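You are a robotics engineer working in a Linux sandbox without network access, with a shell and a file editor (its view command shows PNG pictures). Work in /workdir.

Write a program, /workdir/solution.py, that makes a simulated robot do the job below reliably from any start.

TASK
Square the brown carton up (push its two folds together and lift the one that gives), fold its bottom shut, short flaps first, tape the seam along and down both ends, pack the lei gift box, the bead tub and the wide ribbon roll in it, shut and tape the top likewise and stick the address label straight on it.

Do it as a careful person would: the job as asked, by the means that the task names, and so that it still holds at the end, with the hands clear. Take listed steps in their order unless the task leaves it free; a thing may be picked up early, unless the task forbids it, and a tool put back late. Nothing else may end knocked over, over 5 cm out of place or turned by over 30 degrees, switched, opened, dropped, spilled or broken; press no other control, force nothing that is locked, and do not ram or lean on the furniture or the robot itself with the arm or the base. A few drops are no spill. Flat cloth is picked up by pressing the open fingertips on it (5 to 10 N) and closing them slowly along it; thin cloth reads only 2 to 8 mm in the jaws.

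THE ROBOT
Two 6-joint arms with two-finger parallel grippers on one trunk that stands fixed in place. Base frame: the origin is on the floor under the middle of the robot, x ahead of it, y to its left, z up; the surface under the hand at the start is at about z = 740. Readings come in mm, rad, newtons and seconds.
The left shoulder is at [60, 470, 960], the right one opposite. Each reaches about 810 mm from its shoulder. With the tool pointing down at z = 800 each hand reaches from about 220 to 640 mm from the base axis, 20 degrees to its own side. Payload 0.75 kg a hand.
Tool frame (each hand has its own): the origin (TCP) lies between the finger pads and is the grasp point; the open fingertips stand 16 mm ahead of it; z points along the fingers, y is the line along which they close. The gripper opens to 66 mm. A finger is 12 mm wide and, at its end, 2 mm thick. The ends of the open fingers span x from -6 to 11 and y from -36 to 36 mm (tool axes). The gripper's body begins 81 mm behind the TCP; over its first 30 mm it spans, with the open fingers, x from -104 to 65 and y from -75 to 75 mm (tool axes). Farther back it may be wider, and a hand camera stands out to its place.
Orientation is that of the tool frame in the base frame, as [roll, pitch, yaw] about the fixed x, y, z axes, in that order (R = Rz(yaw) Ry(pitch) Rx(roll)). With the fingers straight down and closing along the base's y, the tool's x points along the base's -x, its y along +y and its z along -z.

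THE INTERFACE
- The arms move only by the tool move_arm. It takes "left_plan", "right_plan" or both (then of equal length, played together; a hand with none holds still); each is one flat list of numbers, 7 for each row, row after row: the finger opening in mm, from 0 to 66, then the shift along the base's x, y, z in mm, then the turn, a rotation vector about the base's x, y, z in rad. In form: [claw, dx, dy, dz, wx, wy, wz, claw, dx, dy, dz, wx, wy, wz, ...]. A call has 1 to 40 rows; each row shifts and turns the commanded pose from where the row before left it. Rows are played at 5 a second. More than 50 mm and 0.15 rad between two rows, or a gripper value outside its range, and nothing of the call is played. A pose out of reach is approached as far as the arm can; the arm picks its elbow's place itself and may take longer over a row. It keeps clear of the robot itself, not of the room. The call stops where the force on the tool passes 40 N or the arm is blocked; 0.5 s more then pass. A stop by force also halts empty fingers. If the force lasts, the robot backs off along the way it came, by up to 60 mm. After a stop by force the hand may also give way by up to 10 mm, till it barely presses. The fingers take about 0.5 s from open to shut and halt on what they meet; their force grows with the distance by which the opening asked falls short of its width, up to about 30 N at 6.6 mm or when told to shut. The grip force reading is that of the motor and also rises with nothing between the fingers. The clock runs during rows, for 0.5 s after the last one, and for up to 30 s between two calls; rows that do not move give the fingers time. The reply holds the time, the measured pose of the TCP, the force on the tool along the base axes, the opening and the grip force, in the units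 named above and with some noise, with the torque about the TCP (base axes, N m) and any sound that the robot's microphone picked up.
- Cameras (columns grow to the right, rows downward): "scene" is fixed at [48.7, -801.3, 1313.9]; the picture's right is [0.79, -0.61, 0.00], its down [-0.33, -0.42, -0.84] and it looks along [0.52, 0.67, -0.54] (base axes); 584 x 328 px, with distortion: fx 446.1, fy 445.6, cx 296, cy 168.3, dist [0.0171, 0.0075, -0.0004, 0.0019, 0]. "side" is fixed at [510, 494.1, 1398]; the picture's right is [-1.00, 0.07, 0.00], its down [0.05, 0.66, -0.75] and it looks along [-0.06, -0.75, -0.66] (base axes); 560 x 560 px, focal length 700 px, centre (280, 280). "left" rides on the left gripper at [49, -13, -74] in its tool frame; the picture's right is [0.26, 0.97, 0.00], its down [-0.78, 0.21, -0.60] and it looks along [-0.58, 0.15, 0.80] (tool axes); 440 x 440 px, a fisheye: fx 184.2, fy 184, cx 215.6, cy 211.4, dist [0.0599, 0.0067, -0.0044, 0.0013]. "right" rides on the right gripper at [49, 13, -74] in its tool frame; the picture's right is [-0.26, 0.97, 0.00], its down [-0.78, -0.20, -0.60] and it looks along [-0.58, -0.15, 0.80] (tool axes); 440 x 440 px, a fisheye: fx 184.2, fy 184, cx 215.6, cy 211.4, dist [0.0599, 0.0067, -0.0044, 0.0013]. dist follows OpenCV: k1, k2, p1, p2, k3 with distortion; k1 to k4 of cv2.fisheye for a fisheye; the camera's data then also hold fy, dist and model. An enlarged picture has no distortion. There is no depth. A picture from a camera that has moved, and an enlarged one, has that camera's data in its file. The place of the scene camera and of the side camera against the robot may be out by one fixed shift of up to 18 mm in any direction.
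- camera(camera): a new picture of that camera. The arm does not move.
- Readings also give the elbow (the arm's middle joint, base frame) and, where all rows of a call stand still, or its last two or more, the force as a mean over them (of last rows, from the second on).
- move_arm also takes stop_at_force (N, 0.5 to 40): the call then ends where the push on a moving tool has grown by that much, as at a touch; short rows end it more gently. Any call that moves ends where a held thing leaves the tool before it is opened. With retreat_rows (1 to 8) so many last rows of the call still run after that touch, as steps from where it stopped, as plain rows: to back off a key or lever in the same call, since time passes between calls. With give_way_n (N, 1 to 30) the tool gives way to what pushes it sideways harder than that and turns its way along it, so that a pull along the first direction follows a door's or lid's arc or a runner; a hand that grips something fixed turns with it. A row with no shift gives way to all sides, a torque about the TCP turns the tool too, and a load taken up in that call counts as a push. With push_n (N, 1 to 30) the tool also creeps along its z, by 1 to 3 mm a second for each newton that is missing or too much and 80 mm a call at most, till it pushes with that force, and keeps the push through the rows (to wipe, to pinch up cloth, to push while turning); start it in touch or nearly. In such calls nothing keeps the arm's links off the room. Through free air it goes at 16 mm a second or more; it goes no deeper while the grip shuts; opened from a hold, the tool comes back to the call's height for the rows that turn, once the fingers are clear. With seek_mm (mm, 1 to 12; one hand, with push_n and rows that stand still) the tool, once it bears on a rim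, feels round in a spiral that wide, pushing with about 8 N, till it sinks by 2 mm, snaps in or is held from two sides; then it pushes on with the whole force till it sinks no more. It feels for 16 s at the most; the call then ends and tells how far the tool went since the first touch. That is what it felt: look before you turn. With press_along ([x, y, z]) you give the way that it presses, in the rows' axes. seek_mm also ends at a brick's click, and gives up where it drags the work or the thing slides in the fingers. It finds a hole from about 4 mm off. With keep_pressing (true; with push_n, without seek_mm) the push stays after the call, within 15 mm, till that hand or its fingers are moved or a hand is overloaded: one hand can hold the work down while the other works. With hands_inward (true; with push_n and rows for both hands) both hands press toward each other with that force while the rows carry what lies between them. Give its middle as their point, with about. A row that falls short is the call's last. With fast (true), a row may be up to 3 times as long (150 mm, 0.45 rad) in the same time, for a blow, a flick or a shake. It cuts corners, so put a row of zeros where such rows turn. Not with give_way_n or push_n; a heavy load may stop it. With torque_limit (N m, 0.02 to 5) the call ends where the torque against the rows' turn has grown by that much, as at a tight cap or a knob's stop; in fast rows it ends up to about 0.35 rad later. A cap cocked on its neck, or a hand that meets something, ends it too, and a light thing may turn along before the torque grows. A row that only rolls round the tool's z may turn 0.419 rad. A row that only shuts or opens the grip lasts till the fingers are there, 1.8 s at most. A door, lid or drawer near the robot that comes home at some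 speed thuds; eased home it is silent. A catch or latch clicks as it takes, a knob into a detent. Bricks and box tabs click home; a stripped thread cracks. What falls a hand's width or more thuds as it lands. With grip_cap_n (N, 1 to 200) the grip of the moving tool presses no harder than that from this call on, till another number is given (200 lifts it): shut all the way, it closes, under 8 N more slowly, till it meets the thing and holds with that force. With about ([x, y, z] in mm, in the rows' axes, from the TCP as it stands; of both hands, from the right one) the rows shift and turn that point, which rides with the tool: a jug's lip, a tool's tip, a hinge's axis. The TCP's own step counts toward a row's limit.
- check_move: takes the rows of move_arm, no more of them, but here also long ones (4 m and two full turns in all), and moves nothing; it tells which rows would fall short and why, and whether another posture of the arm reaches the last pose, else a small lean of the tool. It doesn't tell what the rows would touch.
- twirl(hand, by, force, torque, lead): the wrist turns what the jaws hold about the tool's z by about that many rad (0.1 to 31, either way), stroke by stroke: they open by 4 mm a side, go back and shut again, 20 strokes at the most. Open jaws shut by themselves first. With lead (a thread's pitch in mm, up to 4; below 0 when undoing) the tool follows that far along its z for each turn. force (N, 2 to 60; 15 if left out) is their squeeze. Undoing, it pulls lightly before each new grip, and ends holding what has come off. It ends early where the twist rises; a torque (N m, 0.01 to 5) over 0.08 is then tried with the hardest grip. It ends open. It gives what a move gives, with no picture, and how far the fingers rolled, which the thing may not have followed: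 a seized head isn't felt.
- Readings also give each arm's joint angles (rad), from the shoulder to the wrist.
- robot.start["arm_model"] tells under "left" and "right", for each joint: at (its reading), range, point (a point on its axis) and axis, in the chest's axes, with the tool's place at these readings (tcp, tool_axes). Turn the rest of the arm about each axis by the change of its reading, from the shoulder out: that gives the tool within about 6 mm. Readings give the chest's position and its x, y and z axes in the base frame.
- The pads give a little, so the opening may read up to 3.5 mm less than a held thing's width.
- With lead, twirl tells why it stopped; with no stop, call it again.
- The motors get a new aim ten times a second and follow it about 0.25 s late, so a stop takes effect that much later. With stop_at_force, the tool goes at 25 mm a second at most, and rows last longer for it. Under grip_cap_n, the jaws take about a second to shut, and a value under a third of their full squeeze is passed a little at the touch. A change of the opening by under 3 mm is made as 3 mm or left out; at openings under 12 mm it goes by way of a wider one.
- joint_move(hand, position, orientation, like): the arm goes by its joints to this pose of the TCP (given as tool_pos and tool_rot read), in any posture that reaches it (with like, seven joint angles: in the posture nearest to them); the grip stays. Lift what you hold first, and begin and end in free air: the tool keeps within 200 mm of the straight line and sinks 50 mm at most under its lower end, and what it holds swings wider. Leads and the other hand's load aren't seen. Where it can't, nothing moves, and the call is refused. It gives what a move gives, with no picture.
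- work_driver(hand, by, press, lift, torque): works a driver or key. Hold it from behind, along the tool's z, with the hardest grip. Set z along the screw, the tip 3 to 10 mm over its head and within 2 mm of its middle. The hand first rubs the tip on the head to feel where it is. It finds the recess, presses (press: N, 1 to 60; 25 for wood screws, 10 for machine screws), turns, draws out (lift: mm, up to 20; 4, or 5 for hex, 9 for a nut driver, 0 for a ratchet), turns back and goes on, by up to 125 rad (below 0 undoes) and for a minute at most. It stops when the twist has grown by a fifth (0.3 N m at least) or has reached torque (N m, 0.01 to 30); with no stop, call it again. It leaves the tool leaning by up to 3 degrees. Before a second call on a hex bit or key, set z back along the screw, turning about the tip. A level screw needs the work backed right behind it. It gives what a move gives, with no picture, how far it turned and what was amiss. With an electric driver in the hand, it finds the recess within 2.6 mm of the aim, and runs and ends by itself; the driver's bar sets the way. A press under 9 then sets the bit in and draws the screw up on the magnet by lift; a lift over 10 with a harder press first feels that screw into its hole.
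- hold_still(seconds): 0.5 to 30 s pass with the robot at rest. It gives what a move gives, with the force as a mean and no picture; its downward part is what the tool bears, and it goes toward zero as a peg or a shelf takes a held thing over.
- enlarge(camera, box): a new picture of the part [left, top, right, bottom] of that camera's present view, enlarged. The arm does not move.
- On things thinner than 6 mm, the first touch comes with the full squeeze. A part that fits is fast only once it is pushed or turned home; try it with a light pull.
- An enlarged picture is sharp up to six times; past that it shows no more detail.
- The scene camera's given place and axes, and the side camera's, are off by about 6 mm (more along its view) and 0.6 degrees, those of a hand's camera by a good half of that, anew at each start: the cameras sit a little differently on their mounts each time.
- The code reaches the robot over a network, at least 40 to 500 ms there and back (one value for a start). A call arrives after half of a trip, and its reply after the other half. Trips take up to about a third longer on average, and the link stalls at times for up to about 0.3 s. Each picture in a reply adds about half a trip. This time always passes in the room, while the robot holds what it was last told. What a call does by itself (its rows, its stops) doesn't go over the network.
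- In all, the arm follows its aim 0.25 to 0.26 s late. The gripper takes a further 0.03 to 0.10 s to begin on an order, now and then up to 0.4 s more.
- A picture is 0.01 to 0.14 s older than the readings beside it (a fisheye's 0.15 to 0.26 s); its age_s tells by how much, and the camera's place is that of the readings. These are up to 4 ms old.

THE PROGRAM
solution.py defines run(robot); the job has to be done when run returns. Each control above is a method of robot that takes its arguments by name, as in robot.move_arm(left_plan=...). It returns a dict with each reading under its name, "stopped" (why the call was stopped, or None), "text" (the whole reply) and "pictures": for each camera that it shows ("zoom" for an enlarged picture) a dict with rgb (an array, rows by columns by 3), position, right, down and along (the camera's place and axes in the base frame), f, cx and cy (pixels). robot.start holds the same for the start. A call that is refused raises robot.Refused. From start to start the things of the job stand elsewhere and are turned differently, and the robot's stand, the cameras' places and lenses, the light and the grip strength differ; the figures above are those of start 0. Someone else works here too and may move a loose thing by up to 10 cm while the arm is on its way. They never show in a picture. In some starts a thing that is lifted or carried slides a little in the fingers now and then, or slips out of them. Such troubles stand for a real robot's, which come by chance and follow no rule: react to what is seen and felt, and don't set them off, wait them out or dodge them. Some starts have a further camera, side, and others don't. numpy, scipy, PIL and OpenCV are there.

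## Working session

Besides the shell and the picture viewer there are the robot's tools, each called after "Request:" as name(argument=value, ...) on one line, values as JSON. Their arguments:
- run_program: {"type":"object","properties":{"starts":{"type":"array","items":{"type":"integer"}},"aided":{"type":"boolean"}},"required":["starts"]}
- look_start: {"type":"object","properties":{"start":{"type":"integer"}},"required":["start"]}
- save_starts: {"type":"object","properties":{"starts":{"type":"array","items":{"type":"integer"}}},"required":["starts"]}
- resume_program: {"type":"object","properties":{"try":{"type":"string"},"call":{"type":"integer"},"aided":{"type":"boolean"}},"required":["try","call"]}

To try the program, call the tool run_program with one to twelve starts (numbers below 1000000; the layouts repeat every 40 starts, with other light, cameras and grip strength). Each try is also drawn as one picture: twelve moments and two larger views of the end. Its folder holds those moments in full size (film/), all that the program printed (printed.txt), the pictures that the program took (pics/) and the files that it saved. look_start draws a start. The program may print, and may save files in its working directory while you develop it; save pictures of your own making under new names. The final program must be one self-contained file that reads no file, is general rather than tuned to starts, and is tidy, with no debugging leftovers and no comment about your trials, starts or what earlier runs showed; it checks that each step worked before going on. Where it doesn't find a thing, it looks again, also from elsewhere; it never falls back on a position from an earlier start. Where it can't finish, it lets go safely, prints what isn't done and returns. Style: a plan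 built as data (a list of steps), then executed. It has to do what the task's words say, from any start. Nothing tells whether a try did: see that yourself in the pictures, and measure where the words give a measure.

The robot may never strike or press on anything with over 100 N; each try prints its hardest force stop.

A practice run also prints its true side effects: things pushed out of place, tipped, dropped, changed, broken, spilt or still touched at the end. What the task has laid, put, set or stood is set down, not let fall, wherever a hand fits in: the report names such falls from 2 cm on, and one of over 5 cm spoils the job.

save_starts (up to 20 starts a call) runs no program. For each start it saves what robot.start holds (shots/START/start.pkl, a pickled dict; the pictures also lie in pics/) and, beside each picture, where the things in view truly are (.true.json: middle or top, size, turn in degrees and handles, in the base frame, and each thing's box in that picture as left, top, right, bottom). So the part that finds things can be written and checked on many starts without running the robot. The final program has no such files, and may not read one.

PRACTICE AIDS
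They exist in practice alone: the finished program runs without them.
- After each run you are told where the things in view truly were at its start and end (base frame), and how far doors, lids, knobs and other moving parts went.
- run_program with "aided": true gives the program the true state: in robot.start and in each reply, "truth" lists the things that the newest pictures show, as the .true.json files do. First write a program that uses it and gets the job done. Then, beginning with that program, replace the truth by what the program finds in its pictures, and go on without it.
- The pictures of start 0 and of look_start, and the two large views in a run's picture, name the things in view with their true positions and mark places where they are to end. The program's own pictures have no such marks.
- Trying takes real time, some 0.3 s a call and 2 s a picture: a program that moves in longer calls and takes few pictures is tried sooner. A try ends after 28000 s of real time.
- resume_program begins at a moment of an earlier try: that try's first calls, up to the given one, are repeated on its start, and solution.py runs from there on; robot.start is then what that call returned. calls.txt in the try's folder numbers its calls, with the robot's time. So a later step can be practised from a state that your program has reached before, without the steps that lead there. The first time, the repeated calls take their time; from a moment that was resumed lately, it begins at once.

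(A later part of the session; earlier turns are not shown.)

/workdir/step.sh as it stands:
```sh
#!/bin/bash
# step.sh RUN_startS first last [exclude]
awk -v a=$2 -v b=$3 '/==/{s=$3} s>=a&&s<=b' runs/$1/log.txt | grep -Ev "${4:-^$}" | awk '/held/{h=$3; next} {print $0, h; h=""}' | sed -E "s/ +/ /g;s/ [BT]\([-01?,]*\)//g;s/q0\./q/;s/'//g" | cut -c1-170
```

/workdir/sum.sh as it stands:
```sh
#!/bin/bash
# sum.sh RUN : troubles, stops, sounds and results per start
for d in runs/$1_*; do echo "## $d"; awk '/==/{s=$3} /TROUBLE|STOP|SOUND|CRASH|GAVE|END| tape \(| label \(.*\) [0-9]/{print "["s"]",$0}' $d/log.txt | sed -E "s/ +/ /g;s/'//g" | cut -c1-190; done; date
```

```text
truly, parts that move: brown carton left bottom flap turns from 90 (shut) to 0 (open) degrees: 0 at the start, 0 to 155.2 on the way, 92.4 at the end; brown carton front bottom flap turns from 90 (shut) to 0 (open) degrees: 0 at the start, -4.8 to 90.4 on the way, 52.9 at the end; brown carton left wall turns from 90 (shut) to 0 (open) degrees: 2 at the start, 2 to 127.5 on the way, 87.4 at the end; brown carton back bottom flap turns from 90 (shut) to 0 (open) degrees: 0 at the start, -9.4 to 90.4 on the way, 53.2 at the end; brown carton back wall turns from 90 (shut) to 0 (open) degrees: 178 at the start, 52.5 to 178 on the way, 92.6 at the end; brown carton right bottom flap turns from 90 (shut) to 0 (open) degrees: -0 at the start, -0 to 152.9 on the way, 90.3 at the end; brown carton left top flap turns from 90 (shut) to 0 (open) degrees: 0 at the start, 0 to 0 on the way, 0 at the end; brown carton front top flap turns from 90 (shut) to 0 (open) degrees: 0 at the start, -2.7 to 1.5 on the way, -1.3 at the end
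tape the bottom: the roller is not on the carton
tape the bottom: a move ended early: stopped in row 2 (right hand): the force on the tool passed its limit at 48 N (the readings are from after the stop); the commanded pose is now the measured one
tape the bottom: a move ended early: stopped in row 4 (right hand): the held thing left the tool; the commanded pose is now the measured one
tape the bottom: a move ended early: stopped in row 4 (right hand): the held thing left the tool; the commanded pose is now the measured one

start 6: the program ran to its end; ended at 1910 s after 859 calls; force stops 1, the hardest at 40 N; side effects: none; picture: runs/120_start6/film.png
truly, at the start (base frame, mm): brown carton middle [473.0, -192.0, 742.0], turned -89.0 degrees; lei gift box middle [387.0, 115.0, 763.0], turned 5.0 degrees; brown carton inside top [428.0, -192.0, 818.0], turned -89.0 degrees; bead tub middle [348.0, 38.0, 767.0], turned 3.0 degrees; wide ribbon roll middle [430.0, 42.0, 764.0], turned -7.0 degrees; address label middle [549.0, 78.0, 815.0], turned -95.0 degrees; brown carton back bottom flap middle [386.0, -343.0, 751.0], turned to 0.0 degrees (shut 90.0, open 0.0); brown carton front bottom flap middle [384.0, -193.0, 742.0], turned to 0.0 degrees (shut 90.0, open 0.0); brown carton right bottom flap middle [390.0, -378.0, 744.0], turned to -0.0 degrees (shut 90.0, open 0.0); brown carton left bottom flap middle [388.0, -158.0, 748.0], turned to 0.0 degrees (shut 90.0, open 0.0); brown carton back wall middle [475.0, -342.0, 751.0], turned to 178.0 degrees (shut 90.0, open 0.0); brown carton right wall middle [475.0, -377.0, 744.0], turned to 2.0 degrees (shut 90.0, open 0.0); brown carton left wall middle [473.0, -157.0, 748.0], turned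 to 2.0 degrees (shut 90.0, open 0.0); order tray middle [389.0, 75.0, 746.0], turned 3.0 degrees; brown carton back top flap middle [564.0, -341.0, 751.0], turned to 0.0 degrees (shut 90.0, open 0.0); brown carton front top flap middle [562.0, -191.0, 742.0], turned to 0.0 degrees (shut 90.0, open 0.0)
truly, at the end (base frame, mm): brown carton middle [454.0, -140.0, 792.0], turned -53.0 degrees; lei gift box middle [397.0, -187.0, 762.0], turned 37.0 degrees; brown carton inside top [392.0, -185.0, 748.0], turned -53.0 degrees; bead tub middle [373.0, -205.0, 804.0], turned -140.0 degrees; wide ribbon roll middle [421.0, -171.0, 801.0], turned -30.0 degrees; address label middle [417.0, -163.0, 845.0], turned -144.0 degrees; red tape gun middle [451.0, -534.0, 769.0], turned -12.0 degrees; brown carton right top flap middle [437.0, -246.0, 837.0], turned to 92.5 degrees (shut 90.0, open 0.0); brown carton right wall middle [460.0, -276.0, 792.0], turned to 89.2 degrees (shut 90.0, open 0.0); brown carton back top flap middle [362.0, -210.0, 843.0], turned to 90.3 degrees (shut 90.0, open 0.0); brown carton back wall middle [332.0, -233.0, 792.0], turned to 90.8 degrees (shut 90.0, open 0.0); brown carton right bottom flap middle [437.0, -246.0, 745.0], turned to 89.7 degrees (shut 90.0, open 0.0); brown carton front top flap middle [423.0, -162.0, 843.0], turned to 90.5 degrees (shut 90.0, open 0.0); order tray middle [389.0, 75.0, 746.0], turned 3.0 degrees; brown carton back bottom flap middle [362.0, -210.0, 742.0], turned to 90.0 degrees (shut 90.0, open 0.0); brown carton left top flap middle [349.0, -127.0, 837.0], turned to 93.5 degrees (shut 90.0, open 0.0)
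truly, parts that move: brown carton back bottom flap turns from 90 (shut) to 0 (open) degrees: 0 at the start, -7.2 to 90.6 on the way, 90 at the end; brown carton front bottom flap turns from 90 (shut) to 0 (open) degrees: 0 at the start, -3.2 to 90.5 on the way, 90 at the end; brown carton right bottom flap turns from 90 (shut) to 0 (open) degrees: -0 at the start, -1.9 to 153.7 on the way, 89.7 at the end; brown carton left bottom flap turns from 90 (shut) to 0 (open) degrees: 0 at the start, 0 to 156.6 on the way, 90.6 at the end; brown carton back wall turns from 90 (shut) to 0 (open) degrees: 178 at the start, 49.7 to 178 on the way, 90.8 at the end; brown carton right wall turns from 90 (shut) to 0 (open) degrees: 2 at the start, 2 to 130.3 on the way, 89.2 at the end; brown carton left wall turns from 90 (shut) to 0 (open) degrees: 2 at the start, 2 to 130.3 on the way, 89.2 at the end; brown carton back top flap turns from 90 (shut) to 0 (open) degrees: 0 at the start, -21.2 to 90.5 on the way, 90.3 at the end
square the carton up: a move ended early: stopped in row 12 (right hand): the force on the tool passed its limit at 40 N (the readings are from after the stop); the commanded pose is now the measured one

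start 7: the program ran to its end; ended at 2021 s after 946 calls; force stops 0; side effects: none; picture: runs/120_start7/film.png
truly, at the start (base frame, mm): lei gift box middle [382.0, 195.0, 763.0], turned -1.0 degrees; brown carton inside top [383.0, -63.0, 818.0], turned -102.0 degrees; bead tub middle [337.0, 122.0, 767.0], turned -3.0 degrees; wide ribbon roll middle [419.0, 118.0, 764.0], turned -13.0 degrees; address label middle [551.0, 183.0, 815.0], turned -107.0 degrees; order tray middle [380.0, 155.0, 746.0], turned -3.0 degrees; brown carton back bottom flap middle [309.0, -201.0, 751.0], turned to 0.0 degrees (shut 90.0, open 0.0); brown carton left bottom flap middle [351.0, -21.0, 748.0], turned to 0.0 degrees (shut 90.0, open 0.0); brown carton front bottom flap middle [339.0, -54.0, 742.0], turned to 0.0 degrees (shut 90.0, open 0.0); brown carton back wall middle [396.0, -219.0, 751.0], turned to 178.0 degrees (shut 90.0, open 0.0); brown carton right bottom flap middle [305.0, -236.0, 744.0], turned to -0.0 degrees (shut 90.0, open 0.0); brown carton left wall middle [434.0, -38.0, 748.0], turned to 2.0 degrees (shut 90.0, open 0.0); brown carton right wall middle [388.0, -254.0, 744.0], turned to 2.0 degrees (shut 90.0, open 0.0); label feeder middle [576.0, 176.0, 777.0], turned -107.0 degrees; brown carton back top flap middle [483.0, -238.0, 751.0], turned to 0.0 degrees (shut 90.0, open 0.0); brown carton front top flap middle [513.0, -91.0, 742.0], turned to 0.0 degrees (shut 90.0, open 0.0)
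truly, at the end (base frame, mm): brown carton middle [418.0, -128.0, 792.0], turned -52.0 degrees; lei gift box middle [359.0, -172.0, 762.0], turned -138.0 degrees; brown carton inside top [358.0, -175.0, 748.0], turned -52.0 degrees; bead tub middle [340.0, -194.0, 804.0], turned -174.0 degrees; wide ribbon roll middle [385.0, -159.0, 801.0], turned -165.0 degrees; address label middle [382.0, -152.0, 845.0], turned -141.0 degrees; red tape gun middle [458.0, -454.0, 769.0], turned 0.0 degrees; brown carton right top flap middle [404.0, -235.0, 838.0], turned to 92.4 degrees (shut 90.0, open 0.0); brown carton right wall middle [429.0, -265.0, 792.0], turned to 88.4 degrees (shut 90.0, open 0.0); brown carton back top flap middle [330.0, -202.0, 843.0], turned to 90.4 degrees (shut 90.0, open 0.0); order tray middle [380.0, 155.0, 746.0], turned -3.0 degrees; brown carton back wall middle [300.0, -226.0, 792.0], turned to 91.6 degrees (shut 90.0, open 0.0); brown carton right bottom flap middle [404.0, -235.0, 746.0], turned to 89.9 degrees (shut 90.0, open 0.0); brown carton front top flap middle [388.0, -151.0, 843.0], turned to 90.4 degrees (shut 90.0, open 0.0); label feeder middle [576.0, 176.0, 777.0], turned -107.0 degrees; brown carton back bottom flap middle [330.0, -202.0, 742.0], turned to 90.0 degrees (shut 90.0, open 0.0)
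truly, parts that move: brown carton back bottom flap turns from 90 (shut) to 0 (open) degrees: 0 at the start, -10.7 to 90.6 on the way, 90 at the end; brown carton left bottom flap turns from 90 (shut) to 0 (open) degrees: 0 at the start, -0.2 to 155.2 on the way, 89.9 at the end; brown carton front bottom flap turns from 90 (shut) to 0 (open) degrees: 0 at the start, -4.4 to 90.5 on the way, 90 at the end; brown carton back wall turns from 90 (shut) to 0 (open) degrees: 178 at the start, 51.3 to 178 on the way, 91.6 at the end; brown carton right bottom flap turns from 90 (shut) to 0 (open) degrees: -0 at the start, -0 to 156 on the way, 89.9 at the end; brown carton left wall turns from 90 (shut) to 0 (open) degrees: 2 at the start, 2 to 128.7 on the way, 88.4 at the end; brown carton right wall turns from 90 (shut) to 0 (open) degrees: 2 at the start, 2 to 128.7 on the way, 88.4 at the end; brown carton back top flap turns from 90 (shut) to 0 (open) degrees: 0 at the start, -21.7 to 90.5 on the way, 90.4 at the end
fold the bottom's far long flap: the carton does not slide

start 9: the program ran to its end; ended at 2095 s after 851 calls; force stops 0; side effects: none; picture: runs/120_start9/film.png
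truly, at the start (base frame, mm): brown carton middle [404.0, -215.0, 742.0], turned -110.0 degrees; lei gift box middle [386.0, 109.0, 763.0], turned -96.0 degrees; brown carton inside top [362.0, -200.0, 818.0], turned -110.0 degrees; bead tub middle [318.0, 161.0, 767.0], turned -98.0 degrees; wide ribbon roll middle [306.0, 80.0, 764.0], turned -108.0 degrees; address label middle [508.0, 86.0, 815.0], turned -72.0 degrees; brown carton left wall middle [416.0, -182.0, 748.0], turned to 2.0 degrees (shut 90.0, open 0.0); brown carton front bottom flap middle [320.0, -185.0, 742.0], turned to 0.0 degrees (shut 90.0, open 0.0); brown carton left bottom flap middle [336.0, -153.0, 748.0], turned to 0.0 degrees (shut 90.0, open 0.0); brown carton back wall middle [352.0, -356.0, 751.0], turned to 178.0 degrees (shut 90.0, open 0.0); brown carton front top flap middle [487.0, -246.0, 742.0], turned to 0.0 degrees (shut 90.0, open 0.0); brown carton left top flap middle [495.0, -211.0, 748.0], turned to 0.0 degrees (shut 90.0, open 0.0); brown carton back bottom flap middle [269.0, -326.0, 751.0], turned to 0.0 degrees (shut 90.0, open 0.0); brown carton back top flap middle [436.0, -386.0, 751.0], turned to 0.0 degrees (shut 90.0, open 0.0); brown carton right top flap middle [420.0, -418.0, 744.0], turned to -0.0 degrees (shut 90.0, open 0.0); order tray middle [346.0, 115.0, 746.0], turned -98.0 degrees
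truly, at the end (base frame, mm): brown carton middle [420.0, -137.0, 792.0], turned -53.0 degrees; lei gift box middle [358.0, -182.0, 763.0], turned 37.0 degrees; brown carton inside top [358.0, -183.0, 748.0], turned -53.0 degrees; bead tub middle [333.0, -200.0, 804.0], turned 179.0 degrees; wide ribbon roll middle [381.0, -167.0, 801.0], turned -132.0 degrees; address label middle [385.0, -165.0, 845.0], turned -144.0 degrees; red tape gun middle [383.0, -591.0, 769.0], turned 17.0 degrees; brown carton right top flap middle [402.0, -241.0, 838.0], turned to 92.3 degrees (shut 90.0, open 0.0); brown carton right wall middle [424.0, -272.0, 792.0], turned to 90.5 degrees (shut 90.0, open 0.0); brown carton back top flap middle [326.0, -204.0, 843.0], turned to 90.5 degrees (shut 90.0, open 0.0); brown carton back wall middle [295.0, -227.0, 792.0], turned to 89.5 degrees (shut 90.0, open 0.0); order tray middle [346.0, 115.0, 746.0], turned -98.0 degrees; brown carton right bottom flap middle [402.0, -241.0, 745.0], turned to 89.7 degrees (shut 90.0, open 0.0); brown carton front top flap middle [389.0, -160.0, 843.0], turned to 90.4 degrees (shut 90.0, open 0.0); label feeder middle [532.0, 94.0, 777.0], turned -72.0 degrees; brown carton back bottom flap middle [326.0, -204.0, 742.0], turned to 90.0 degrees (shut 90.0, open 0.0)
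truly, parts that move: brown carton left wall turns from 90 (shut) to 0 (open) degrees: 2 at the start, 2 to 127.8 on the way, 90.5 at the end; brown carton front bottom flap turns from 90 (shut) to 0 (open) degrees: 0 at the start, -4.8 to 90.5 on the way, 90 at the end; brown carton left bottom flap turns from 90 (shut) to 0 (open) degrees: 0 at the start, 0 to 154.9 on the way, 89.9 at the end; brown carton back wall turns from 90 (shut) to 0 (open) degrees: 178 at the start, 52.2 to 178 on the way, 89.5 at the end; brown carton front top flap turns from 90 (shut) to 0 (open) degrees: 0 at the start, -88.7 to 90.5 on the way, 90.4 at the end; brown carton left top flap turns from 90 (shut) to 0 (open) degrees: 0 at the start, 0 to 155.7 on the way, 93.2 at the end; brown carton back bottom flap turns from 90 (shut) to 0 (open) degrees: 0 at the start, -8.5 to 90.5 on the way, 90 at the end; brown carton back top flap turns from 90 (shut) to 0 (open) degrees: 0 at the start, -20.3 to 90.5 on the way, 90.5 at the end

start 11: the program ran to its end; ended at 1177 s after 541 calls; force stops 0; side effects: bead tub was let fall 3 cm into its place; picture: runs/120_start11/film.png
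truly, at the start (base frame, mm): brown carton middle [483.0, -246.0, 742.0], turned -105.0 degrees; lei gift box middle [314.0, 44.0, 763.0], turned 100.0 degrees; brown carton inside top [440.0, -235.0, 818.0], turned -105.0 degrees; bead tub middle [394.0, 12.0, 767.0], turned 98.0 degrees; wide ribbon roll middle [383.0, 94.0, 764.0], turned 88.0 degrees; address label middle [528.0, 13.0, 815.0], turned -60.0 degrees; brown carton back bottom flap middle [359.0, -368.0, 751.0], turned to 0.0 degrees (shut 90.0, open 0.0); brown carton front bottom flap middle [397.0, -223.0, 742.0], turned to 0.0 degrees (shut 90.0, open 0.0); brown carton left bottom flap middle [409.0, -190.0, 748.0], turned to 0.0 degrees (shut 90.0, open 0.0); brown carton back wall middle [445.0, -391.0, 751.0], turned to 178.0 degrees (shut 90.0, open 0.0); brown carton left wall middle [492.0, -212.0, 748.0], turned to 2.0 degrees (shut 90.0, open 0.0); brown carton back top flap middle [531.0, -413.0, 751.0], turned to 0.0 degrees (shut 90.0, open 0.0); order tray middle [354.0, 49.0, 746.0], turned 98.0 degrees; brown carton front top flap middle [569.0, -268.0, 742.0], turned to 0.0 degrees (shut 90.0, open 0.0); brown carton left top flap middle [574.0, -233.0, 748.0], turned to 0.0 degrees (shut 90.0, open 0.0); label feeder middle [550.0, 26.0, 777.0], turned -60.0 degrees
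truly, at the end (base frame, mm): brown carton middle [432.0, -156.0, 792.0], turned -44.0 degrees; lei gift box middle [382.0, -216.0, 763.0], turned 48.0 degrees; brown carton inside top [380.0, -211.0, 748.0], turned -44.0 degrees; bead tub middle [398.0, -2.0, 767.0], turned 105.0 degrees; wide ribbon roll middle [404.0, -193.0, 802.0], turned 75.0 degrees; address label middle [528.0, 14.0, 815.0], turned -60.0 degrees; brown carton left top flap middle [300.0, -137.0, 877.0], turned to -0.0 degrees (shut 90.0, open 0.0); brown carton front top flap middle [453.0, -134.0, 867.0], turned to -50.7 degrees (shut 90.0, open 0.0); order tray middle [354.0, 49.0, 746.0], turned 98.0 degrees; brown carton left wall middle [300.0, -137.0, 792.0], turned to 87.6 degrees (shut 90.0, open 0.0); label feeder middle [551.0, 26.0, 777.0], turned -60.0 degrees; brown carton left bottom flap middle [329.0, -162.0, 746.0], turned to 90.0 degrees (shut 90.0, open 0.0); brown carton front bottom flap middle [406.0, -183.0, 742.0], turned to 90.3 degrees (shut 90.0, open 0.0); brown carton back top flap middle [327.0, -275.0, 881.0], turned to -8.3 degrees (shut 90.0, open 0.0); brown carton right top flap middle [463.0, -290.0, 877.0], turned to -0.0 degrees (shut 90.0, open 0.0); brown carton back wall middle [331.0, -271.0, 792.0], turned to 92.4 degrees (shut 90.0, open 0.0)
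truly, parts that move: brown carton back bottom flap turns from 90 (shut) to 0 (open) degrees: 0 at the start, -1.4 to 90.4 on the way, 90.3 at the end; brown carton front bottom flap turns from 90 (shut) to 0 (open) degrees: 0 at the start, -7.5 to 90.4 on the way, 90.3 at the end; brown carton left bottom flap turns from 90 (shut) to 0 (open) degrees: 0 at the start, -1.4 to 155.6 on the way, 90 at the end; brown carton back wall turns from 90 (shut) to 0 (open) degrees: 178 at the start, 49.5 to 178 on the way, 92.4 at the end; brown carton left wall turns from 90 (shut) to 0 (open) degrees: 2 at the start, 2 to 130.5 on the way, 87.6 at the end; brown carton back top flap turns from 90 (shut) to 0 (open) degrees: 0 at the start, -21.4 to 1.8 on the way, -8.3 at the end; brown carton front top flap turns from 90 (shut) to 0 (open) degrees: 0 at the start, -89 to 4.2 on the way, -50.7 at the end; brown carton left top flap turns from 90 (shut) to 0 (open) degrees: 0 at the start, 0 to 0 on the way, -0 at the end
pack the bead tub: a move ended early: stopped in row 4 (right hand): the held thing left the tool; the commanded pose is now the measured one
pack the bead tub: a move ended early: {'left': 'row 19 (row 19: the arm would meet the other arm; short by 4.0 mm and 0.017 rad)'}
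pack the bead tub: the left arm finds no free way
pack the bead tub: the left arm finds no free way

start 12: the program ran to its end; ended at 910 s after 429 calls; force stops 0; side effects: none; picture: runs/120_start12/film.png
truly, at the start (base frame, mm): brown carton middle [455.0, -181.0, 742.0], turned -99.0 degrees; lei gift box middle [412.0, 113.0, 763.0], turned 87.0 degrees; brown carton inside top [411.0, -174.0, 818.0], turned -99.0 degrees; bead tub middle [483.0, 64.0, 767.0], turned 85.0 degrees; wide ribbon roll middle [490.0, 146.0, 764.0], turned 75.0 degrees; address label middle [634.0, 91.0, 815.0], turned -86.0 degrees; brown carton back bottom flap middle [342.0, -314.0, 751.0], turned to 0.0 degrees (shut 90.0, open 0.0); brown carton front bottom flap middle [367.0, -166.0, 742.0], turned to 0.0 degrees (shut 90.0, open 0.0); brown carton left bottom flap middle [377.0, -132.0, 748.0], turned to 0.0 degrees (shut 90.0, open 0.0); brown carton back wall middle [430.0, -329.0, 751.0], turned to 178.0 degrees (shut 90.0, open 0.0); brown carton right bottom flap middle [341.0, -350.0, 744.0], turned to -0.0 degrees (shut 90.0, open 0.0); brown carton left wall middle [460.0, -146.0, 748.0], turned to 2.0 degrees (shut 90.0, open 0.0); brown carton right wall middle [424.0, -364.0, 744.0], turned to 2.0 degrees (shut 90.0, open 0.0); brown carton back top flap middle [518.0, -343.0, 751.0], turned to 0.0 degrees (shut 90.0, open 0.0); brown carton front top flap middle [542.0, -196.0, 742.0], turned to 0.0 degrees (shut 90.0, open 0.0); brown carton left top flap middle [544.0, -160.0, 748.0], turned to 0.0 degrees (shut 90.0, open 0.0)
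truly, at the end (base frame, mm): brown carton middle [325.0, -198.0, 866.0], turned -51.0 degrees; lei gift box middle [412.0, 113.0, 763.0], turned 87.0 degrees; brown carton inside top [385.0, -150.0, 911.0], turned -51.0 degrees; bead tub middle [483.0, 64.0, 767.0], turned 85.0 degrees; wide ribbon roll middle [490.0, 146.0, 764.0], turned 75.0 degrees; address label middle [634.0, 91.0, 815.0], turned -86.0 degrees; brown carton left bottom flap middle [338.0, -92.0, 912.0], turned to 91.9 degrees (shut 90.0, open 0.0); red tape gun middle [363.0, -631.0, 781.0], turned -6.0 degrees; brown carton left wall middle [314.0, -63.0, 866.0], turned to 90.2 degrees (shut 90.0, open 0.0); brown carton back bottom flap middle [414.0, -125.0, 917.0], turned to 90.4 degrees (shut 90.0, open 0.0); brown carton front bottom flap middle [355.0, -174.0, 917.0], turned to 90.4 degrees (shut 90.0, open 0.0); brown carton back wall middle [444.0, -101.0, 866.0], turned to 89.8 degrees (shut 90.0, open 0.0); brown carton right bottom flap middle [431.0, -207.0, 912.0], turned to 91.7 degrees (shut 90.0, open 0.0); brown carton left top flap middle [314.0, -63.0, 782.0], turned to -0.0 degrees (shut 90.0, open 0.0); brown carton right wall middle [455.0, -236.0, 866.0], turned to 90.2 degrees (shut 90.0, open 0.0); brown carton back top flap middle [443.0, -101.0, 778.0], turned to 1.2 degrees (shut 90.0, open 0.0)
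truly, parts that move: brown carton back bottom flap turns from 90 (shut) to 0 (open) degrees: 0 at the start, -10.5 to 90.5 on the way, 90.4 at the end; brown carton front bottom flap turns from 90 (shut) to 0 (open) degrees: 0 at the start, -4.3 to 90.4 on the way, 90.4 at the end; brown carton left bottom flap turns from 90 (shut) to 0 (open) degrees: 0 at the start, 0 to 153.5 on the way, 91.9 at the end; brown carton back wall turns from 90 (shut) to 0 (open) degrees: 178 at the start, 50.4 to 178 on the way, 89.8 at the end; brown carton right bottom flap turns from 90 (shut) to 0 (open) degrees: -0 at the start, -0 to 152.9 on the way, 91.7 at the end; brown carton left wall turns from 90 (shut) to 0 (open) degrees: 2 at the start, 2 to 129.6 on the way, 90.2 at the end; brown carton right wall turns from 90 (shut) to 0 (open) degrees: 2 at the start, 2 to 129.6 on the way, 90.2 at the end; brown carton back top flap turns from 90 (shut) to 0 (open) degrees: 0 at the start, 0 to 4.4 on the way, 1.2 at the end
tape the bottom: a place is out of the right arm's reach
tape the bottom: a move ended early: stopped in row 36 (right hand): the held thing left the tool; the commanded pose is now the measured one
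tape the bottom: the gun is not to be seen
tape the bottom: the gun is not to be seen

start 13: the program ran to its end; ended at 1362 s after 698 calls; force stops 0; side effects: none; picture: runs/120_start13/film.png
truly, at the start (base frame, mm): brown carton middle [448.0, -236.0, 742.0], turned -68.0 degrees; lei gift box middle [374.0, 113.0, 763.0], turned 94.0 degrees; brown carton inside top [407.0, -253.0, 818.0], turned -68.0 degrees; bead tub middle [450.0, 73.0, 767.0], turned 92.0 degrees; wide ribbon roll middle [447.0, 155.0, 764.0], turned 82.0 degrees; address label middle [562.0, -22.0, 815.0], turned -98.0 degrees; brown carton left bottom flap middle [356.0, -236.0, 748.0], turned to 0.0 degrees (shut 90.0, open 0.0); brown carton left wall middle [435.0, -203.0, 748.0], turned to 2.0 degrees (shut 90.0, open 0.0); brown carton front bottom flap middle [366.0, -270.0, 742.0], turned to 0.0 degrees (shut 90.0, open 0.0); order tray middle [413.0, 114.0, 746.0], turned 92.0 degrees; brown carton left top flap middle [513.0, -171.0, 748.0], turned to 0.0 degrees (shut 90.0, open 0.0); brown carton front top flap middle [530.0, -202.0, 742.0], turned to 0.0 degrees (shut 90.0, open 0.0); brown carton back bottom flap middle [423.0, -408.0, 751.0], turned to 0.0 degrees (shut 90.0, open 0.0); brown carton back wall middle [505.0, -375.0, 751.0], turned to 178.0 degrees (shut 90.0, open 0.0); brown carton back top flap middle [587.0, -341.0, 751.0], turned to 0.0 degrees (shut 90.0, open 0.0); label feeder middle [588.0, -25.0, 777.0], turned -98.0 degrees
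truly, at the end (base frame, mm): brown carton middle [351.0, -187.0, 866.0], turned -49.0 degrees; lei gift box middle [374.0, 113.0, 763.0], turned 94.0 degrees; brown carton inside top [409.0, -136.0, 911.0], turned -49.0 degrees; bead tub middle [450.0, 74.0, 767.0], turned 92.0 degrees; wide ribbon roll middle [447.0, 156.0, 764.0], turned 82.0 degrees; address label middle [562.0, -22.0, 815.0], turned -98.0 degrees; brown carton left bottom flap middle [361.0, -83.0, 912.0], turned to 92.4 degrees (shut 90.0, open 0.0); brown carton back bottom flap middle [441.0, -114.0, 917.0], turned to 90.5 degrees (shut 90.0, open 0.0); brown carton left wall middle [337.0, -54.0, 866.0], turned to 88.5 degrees (shut 90.0, open 0.0); brown carton front bottom flap middle [380.0, -162.0, 917.0], turned to 90.4 degrees (shut 90.0, open 0.0); brown carton back wall middle [469.0, -89.0, 866.0], turned to 91.5 degrees (shut 90.0, open 0.0); brown carton right bottom flap middle [460.0, -193.0, 910.0], turned to 94.1 degrees (shut 90.0, open 0.0); brown carton left top flap middle [337.0, -54.0, 782.0], turned to 0.4 degrees (shut 90.0, open 0.0); red tape gun middle [495.0, -480.0, 767.0], turned 55.0 degrees; brown carton right wall middle [484.0, -222.0, 866.0], turned to 88.5 degrees (shut 90.0, open 0.0); brown carton back top flap middle [469.0, -89.0, 778.0], turned to 1.3 degrees (shut 90.0, open 0.0)
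truly, parts that move: brown carton left bottom flap turns from 90 (shut) to 0 (open) degrees: 0 at the start, 0 to 156.9 on the way, 92.4 at the end; brown carton left wall turns from 90 (shut) to 0 (open) degrees: 2 at the start, 2 to 133.1 on the way, 88.5 at the end; brown carton front bottom flap turns from 90 (shut) to 0 (open) degrees: 0 at the start, -3 to 90.5 on the way, 90.4 at the end; brown carton left top flap turns from 90 (shut) to 0 (open) degrees: 0 at the start, 0 to 0.4 on the way, 0.4 at the end; brown carton front top flap turns from 90 (shut) to 0 (open) degrees: 0 at the start, -0.2 to 1.8 on the way, 0.6 at the end; brown carton back bottom flap turns from 90 (shut) to 0 (open) degrees: 0 at the start, -1.7 to 90.5 on the way, 90.5 at the end; brown carton back wall turns from 90 (shut) to 0 (open) degrees: 178 at the start, 46.9 to 178 on the way, 91.5 at the end; brown carton back top flap turns from 90 (shut) to 0 (open) degrees: 0 at the start, 0 to 2.8 on the way, 1.3 at the end
tape the bottom: the gun has slid in the fingers
tape the bottom: a move ended early: {'right': 'row 1 (row 1: the arm would meet the other arm; short by 11.0 mm and 0.017 rad)'}
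tape the bottom: a move ended early: stopped in row 28 (right hand): the held thing left the tool; the commanded pose is now the measured one
tape the bottom: the gun is not to be seen
```

```bash
cd /workdir && ./sum.sh 120 | cut -c1-170
```

```text
## runs/120_start0
[4] 238 STOP stopped in row 10 (right hand): the held thing left the tool; the commanded pose is now the measured one
[7] 395 tape (49,41,42,49,57,63,72,78,85,87,90,91,92,108,99,93,99,56,32,73)
[16] 788 tape (37,35,42,55,67,75,81,84,90,92,92,94,100,117,74,68,66,111,111,77)
[19] 832 label (0,-2,0) 0.9
[21] 844 END t1903 10:04
## runs/120_start1
[4] 227 STOP stopped in row 4 (left hand): the held thing left the tool; the commanded pose is now the measured one
[4] 228 STOP stopped in row 3 (right hand): the held thing left the tool; the commanded pose is now the measured one
[7] 419 tape (57,52,53,58,62,71,76,81,84,85,85,84,89,82,104,102,101,98,67,46)
[16] 811 tape (74,69,70,76,82,88,91,91,96,96,96,95,100,100,99,94,86,109,75,68)
[19] 845 label (4,3,-1) 0.8
[21] 858 END t1832 10:02
## runs/120_start11
[7] 390 tape (69,58,53,52,55,61,68,75,80,82,85,87,100,108,114,108,106,117,94,44)
[12] 525 STOP stopped in row 4 (right hand): the held thing left the tool; the commanded pose is now the measured one
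[12] 526 TROUBLE a move ended early: stopped in row 4 (right hand): the held thing left the tool; the commanded pose is now the measured one [pack:668, transfer:633, move
[12] 531 TROUBLE a move ended early: {left: row 19 (row 19: the arm would meet the other arm; short by 4.0 mm and 0.017 rad)} [pack:662, seek:270, look_at:111, travel:294
[12] 534 TROUBLE the left arm finds no free way [pack:662, seek:270, look_at:111, travel:288, way:90, way:277] 
[12] 537 TROUBLE the left arm finds no free way [pack:662, seek:270, look_at:111, travel:288, way:90, way:277] 
[12] 540 TROUBLE the left arm finds no free way [pack:662, seek:270, look_at:111, travel:288, way:90, way:277] 
## runs/120_start12
[4] 236 STOP stopped in row 29 (left hand): the held thing left the tool; the commanded pose is now the measured one
[7] 360 TROUBLE a place is out of the right arms reach [tape:828, roll:789, move:190, order:135] 
[7] 366 STOP stopped in row 36 (right hand): the held thing left the tool; the commanded pose is now the measured one
[7] 367 TROUBLE a move ended early: stopped in row 36 (right hand): the held thing left the tool; the commanded pose is now the measured one [recover:182, lay_gun_down:75
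[7] 388 TROUBLE the gun is not to be seen [tape:822, take_gun:734, grip_gun:686, seek:274] 
[7] 408 TROUBLE the gun is not to be seen [tape:822, take_gun:734, grip_gun:686, seek:274] 
[7] 428 TROUBLE the gun is not to be seen [tape:822, take_gun:734, grip_gun:686, seek:274] 
## runs/120_start13
[7] 420 TROUBLE the gun has slid in the fingers [tape:828, roll:794] 
[7] 540 TROUBLE a move ended early: {right: row 1 (row 1: the arm would meet the other arm; short by 11.0 mm and 0.017 rad)} [tape:828, roll:789, move:195, play:218] 
[7] 656 STOP stopped in row 28 (right hand): the held thing left the tool; the commanded pose is now the measured one
[7] 657 TROUBLE a move ended early: stopped in row 28 (right hand): the held thing left the tool; the commanded pose is now the measured one [tape:833, lay_gun_down:751, 
[7] 677 TROUBLE the gun is not to be seen [tape:822, take_gun:734, grip_gun:686, seek:274] 
[7] 697 TROUBLE the gun is not to be seen [tape:822, take_gun:734, grip_gun:686, seek:274] 
## runs/120_start2
[7] 425 tape (35,40,41,40,53,61,69,74,79,82,93,103,107,109,88,81,84,108,78,73)
[13] 662 STOP stopped in row 25 (right hand): the held thing left the tool; the commanded pose is now the measured one
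[16] 724 STOP stopped in row 24 (right hand): the held thing left the tool; the commanded pose is now the measured one
[16] 725 TROUBLE a move ended early: stopped in row 24 (right hand): the held thing left the tool; the commanded pose is now the measured one [tape:823, travel:294, move:
[16] 750 TROUBLE a place is out of the right arms reach [tape:822, take_gun:739, move:190, order:135] 
[16] 755 TROUBLE the right arm finds no free way [recover:182, lay_gun_down:751, travel:288, way:90, way:277] 
[16] 760 TROUBLE a move ended early: {right: row 1 (row 1: the arm is stretched; short by 7.0 mm and 0.0 rad)} [recover:182, lay_gun_down:751, travel:294, move:195, play:
[16] 780 TROUBLE a place is out of the right arms reach [tape:822, take_gun:739, move:190, order:135] 
## runs/120_start3
[7] 383 STOP stopped in row 37 (right hand): the held thing left the tool; the commanded pose is now the measured one
[7] 384 TROUBLE a move ended early: stopped in row 37 (right hand): the held thing left the tool; the commanded pose is now the measured one [tape:833, lay_gun_down:751, 
[7] 404 TROUBLE the gun is not to be seen [tape:822, take_gun:734, grip_gun:686, seek:274] 
[7] 424 TROUBLE the gun is not to be seen [tape:822, take_gun:734, grip_gun:686, seek:274] 
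[7] 444 TROUBLE the gun is not to be seen [tape:822, take_gun:734, grip_gun:686, seek:274] 
[7] 464 TROUBLE the gun is not to be seen [tape:822, take_gun:734, grip_gun:686, seek:274] 
## runs/120_start4
[4] 242 STOP stopped in row 9 (right hand): the held thing left the tool; the commanded pose is now the measured one
[7] 310 STOP stopped in row 7 (right hand): the held thing left the tool; the commanded pose is now the measured one
[7] 311 TROUBLE a move ended early: stopped in row 7 (right hand): the held thing left the tool; the commanded pose is now the measured one [tape:822, take_gun:739, move:
[7] 406 TROUBLE a move ended early: {left: row 1 (row 1: the arm would meet the other arm; short by 3.0 mm and 0.0 rad)} [tape:828, roll:789, move:195, play:218] 
[7] 411 TROUBLE a move ended early: {right: row 2 (row 2: the arm is stretched; short by 11.0 mm and 0.0 rad)} [recover:182, lay_gun_down:751, travel:294, move:195, play:
[7] 416 TROUBLE a move ended early: {right: row 1 (row 1: the arm is stretched; short by 7.0 mm and 0.0 rad)} [recover:182, lay_gun_down:751, travel:294, move:195, play:2
[7] 422 STOP stopped in row 8 (right hand): the arm was blocked; the commanded pose is now the measured one
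[7] 423 TROUBLE a move ended early: stopped in row 8 (right hand): the arm was blocked; the commanded pose is now the measured one [recover:182, lay_gun_down:751, travel:
## runs/120_start5
[7] 348 TROUBLE the roller is not on the carton [tape:828, roll:796] 
[7] 356 STOP stopped in row 2 (right hand): the force on the tool passed its limit at 48 N (the readings are from after the
[7] 357 TROUBLE a move ended early: stopped in row 2 (right hand): the force on the tool passed its limit at 48 N (the readings are from after the stop); the commanded po
[7] 395 STOP stopped in row 4 (right hand): the held thing left the tool; the commanded pose is now the measured one
[7] 396 TROUBLE a move ended early: stopped in row 4 (right hand): the held thing left the tool; the commanded pose is now the measured one [tape:822, take_gun:739, move:
[7] 418 STOP stopped in row 4 (right hand): the held thing left the tool; the commanded pose is now the measured one
[7] 419 TROUBLE a move ended early: stopped in row 4 (right hand): the held thing left the tool; the commanded pose is now the measured one [tape:822, take_gun:739, move:
[7] 422 STOP stopped in row 10 (right hand): the held thing left the tool; the commanded pose is now the measured one
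[7] 428 STOP stopped in row 5 (right hand): the force on the tool passed its limit at 42 N (the readings are from after the
[7] 429 TROUBLE a move ended early: stopped in row 5 (right hand): the force on the tool passed its limit at 42 N (the readings are from after the stop); the commanded po
## runs/120_start6
[2] 143 STOP stopped in row 12 (right hand): the force on the tool passed its limit at 40 N (the readings are from after th
[2] 144 TROUBLE a move ended early: stopped in row 12 (right hand): the force on the tool passed its limit at 40 N (the readings are from after the stop); the commanded p
[7] 428 tape (55,43,34,37,42,50,58,66,72,77,80,82,83,98,100,99,98,76,65,76)
[16] 812 tape (28,27,36,46,57,68,74,79,83,85,86,89,89,103,65,63,60,107,77,68)
[19] 846 label (-4,2,-1) 0.8
[21] 859 END t1910 10:04
## runs/120_start7
[4] 239 STOP stopped in row 9 (right hand): the held thing left the tool; the commanded pose is now the measured one
[5] 313 TROUBLE the carton does not slide [fold_far_flap:550, ready:288, bring:283] 
[7] 482 tape (36,37,41,49,59,69,75,83,87,91,107,120,124,128,103,99,96,108,79,75)
[13] 725 STOP stopped in row 14 (right hand): the held thing left the tool; the commanded pose is now the measured one
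[16] 897 tape (42,44,49,58,68,77,82,88,91,92,96,96,96,111,84,77,72,69,42,52)
[19] 931 label (-5,3,1) 0.8
[21] 946 END t2021 10:08
## runs/120_start9
[4] 241 STOP stopped in row 20 (right hand): the held thing left the tool; the commanded pose is now the measured one
[7] 403 tape (32,23,27,40,50,65,69,79,82,84,86,88,99,108,84,86,83,129,129,74)
[13] 638 STOP stopped in row 16 (left hand): the held thing left the tool; the commanded pose is now the measured one
[16] 798 tape (31,33,43,55,67,72,77,84,86,91,91,94,99,110,74,69,68,115,117,81)
[19] 839 label (1,-2,-1) 0.9
[21] 851 END t2095 10:07
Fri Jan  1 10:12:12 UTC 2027
```

View /workdir/runs/120_start0/film.png

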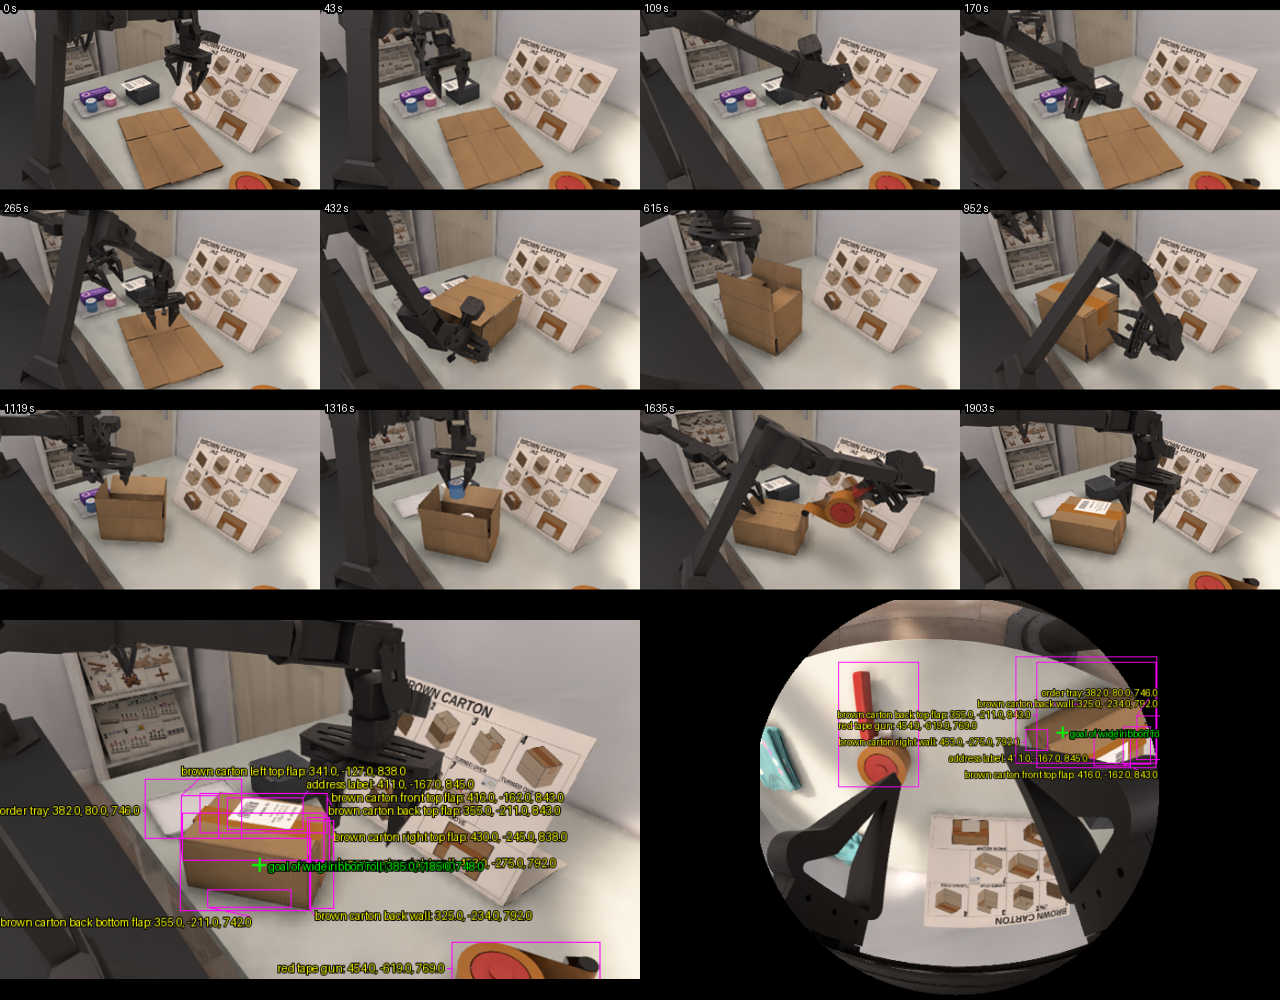

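```bash
cd /workdir
cat dev/trk.py; ./step.sh 120_start3 7 7 | head -60; python3 dev/trk.py 120_start3 378 386 r
```

```text
"""trk.py RUN a b : tool pose error (true estimate - aim), forces"""
from main import *
def track(run):
    f=open(f'/workdir/runs/{run}/track.pkl','rb')
    while True:
        try: yield pickle.load(f)
        except EOFError: return
if __name__=='__main__':
  for n,name,r,A in track(sys.argv[1]):
    if int(sys.argv[2])<=n<=int(sys.argv[3]):
        o=[]
        for h in HANDS:
            if len(sys.argv)>4 and sys.argv[4]!=h[0]: continue
            a=Arm(h,r); a.offset=A[h][3]; o.append(h[0]+I(a.pose(TIP))+' e'+I(a.pose(TIP)-A[h][0](TIP))+' F'+I(a.force)+' w%.0f'%a.width+(' q'+I(np.degrees(a.joints))+' z'+I(100*a.pose.R[:,2]) if len(sys.argv)>4 else ''))
        print(n,name[:4],*o)
def pic(run,n):
    for m,name,r,A in track(run):
        if m==n: return r
284 == 7 tape the bottom t644 09:36 
284 spot bring (405,-149,-46,0) s0.4 1s 
288 gun (520,-681) (2) q96 err(2,1,0,1,0) 
303 appr (402,-147,-47) a87 (50,92,53,94) q95 err(-6,3,0,0) a(88) B(52,91,53,93) (132,31,140)
307 roll (139,12) (-1,-2,-2) (0,0,0) (0,0,0) (128,32,139)
310 roll (125,12) (-4,0,3) (1,0,0) (0,0,0) (129,29,139)
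313 roll (125,30) (2,3,3) (1,0,0) (4,0,0) (131,29,139)
316 roll (125,44) (0,3,3) (1,1,2) (2,0,0) (132,28,139)
319 roll (126,72) (2,-6,-3) (1,3,3) (2,0,0) (130,27,139)
322 roll (93,72) (2,1,-1) (3,-1,1) (2,0,0) (130,29,139)
325 roll (93,64) (4,-2,-3) (4,0,1) (2,0,0) (128,35,140)
328 roll (60,64) (1,-3,-1) (3,1,1) (2,0,2) (128,35,140)
331 roll (30,64) (0,2,-2) (4,-1,1) (2,0,2) (129,36,139)
332 see err(-2,1,0,1) a(88) B(90,91,90,93) 
339 appr (402,-150,-46) a87 (90,90,90,90) q97 err(-5,0,0,1) a(88) B(90,91,90,93) T(2,?,?,0) 
343 roll (-20,64) (5,5,-1) (4,-1,1) (2,0,3) (129,36,138)
346 roll (-65,64) (-4,1,-1) (6,2,1) (2,0,4) (130,36,137)
349 roll (-103,64) (-3,-1,-1) (4,1,1) (2,0,4) (130,34,138)
352 roll (-133,68) (6,4,1) (3,1,1) (2,0,5) (133,33,138)
355 roll (-133,68) (3,-4,-1) (9,3,2) (2,0,5) (131,33,139)
358 roll (-133,40) (-5,2,1) (11,1,2) (2,0,5) (132,33,139)
359 see err(-1,1,0,1) a(88) B(90,91,90,93) 
365 appr (408,-149,-45) a87 (90,90,90,90) q96 err(2,-2,0,2) a(88) B(90,91,90,93) T(2,?,?,0) 
369 roll (-125,40) (4,4,10) (7,2,3) (2,0,5) (130,46,135)
372 roll (-125,4) (-2,-2,12) (7,4,2) (-2,0,5) (129,51,136)
375 roll (-131,4) (-6,-5,-2) (7,4,8) (0,0,5) (129,49,137)
378 roll (-131,4) (-2,1,-2) (4,1,7) (0,0,5) (129,50,137)
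379 see err(-2,1,0,1) a(88) B(90,92,90,93) 
392 plac (403,-147,-46) a87 (90,90,90,90) q97 err(-1,2,0,1) a(88) B(90,92,90,93) a
392 spot bring (403,-147,-46,0) s0.3 1s 
398 gun (347,-635) (-179) q21 err(-17,5,-12,-8,90) 
401 gun (346,-634) (178) q32 err(-18,6,-12,-11,90) 
404 gun (344,-637) (180) q38 err(-20,3,-12,-9,90) 
404 TROUBLE the gun is not to be seen [tape:822, take_gun:734, grip_gun:686, seek:274] 
412 plac (403,-145,-45) a87 (90,90,90,90) q96 err(0,2,0,2) a(88) B(90,92,90,93) 
412 spot bring (403,-145,-45,0) s0.5 1s 
418 gun (345,-633) (180) q23 err(-19,7,-12,-9,90) 
421 gun (344,-635) (178) q34 err(-20,5,-12,-11,90) 
424 gun (345,-636) (178) q39 err(-19,4,-12,-11,90) 
424 TROUBLE the gun is not to be seen [tape:822, take_gun:734, grip_gun:686, seek:274] 
432 plac (403,-146,-46) a87 (90,90,90,90) q97 err(-1,2,0,1) a(88) B(90,92,90,93) 
432 spot bring (403,-146,-46,0) s0.3 1s 
438 gun (346,-635) (-179) q23 err(-18,5,-12,-8,90) 
441 gun (345,-635) (179) q34 err(-19,5,-12,-10,90) 
444 gun (345,-633) (178) q39 err(-19,7,-12,-11,90) 
444 TROUBLE the gun is not to be seen [tape:822, take_gun:734, grip_gun:686, seek:274] 
452 plac (404,-146,-45) a87 (90,90,90,90) q97 err(0,1,0,2) a(88) B(90,92,90,93) 
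452 spot bring (404,-146,-45,0) s0.5 1s 
458 gun (344,-634) (179) q20 err(-20,6,-12,-10,90) 
461 gun (346,-635) (179) q33 err(-18,5,-12,-10,90) 
464 gun (345,-634) (178) q39 err(-19,6,-12,-11,90) 
464 TROUBLE the gun is not to be seen [tape:822, take_gun:734, grip_gun:686, seek:274] 
465 ABORT 
380 move r(235,55,999) e(-2,0,-4) F(0,-3,-4) w23 q(92,43,61,-67,91,29) z(94,-5,-33)
381 move r(235,55,999) e(-2,0,-4) F(0,-2,-4) w23 q(92,43,61,-67,91,29) z(94,-6,-33)
382 move r(248,45,1081) e(-1,2,-4) F(0,1,-6) w22 q(85,26,61,-45,81,30) z(74,15,-65)
383 move r(504,-653,1026) e(24,47,87) F(-2,0,0) w0 q(-22,20,67,-1,87,133) z(7,-10,-99)
384 move r(503,-652,1026) e(24,47,87) F(-3,1,-2) w0 q(-22,20,67,-1,88,133) z(6,-9,-99)
386 hold r(504,-652,1026) e(0,1,0) F(-4,1,-2) w0 q(-22,20,67,-1,88,133) z(6,-9,-99)
```

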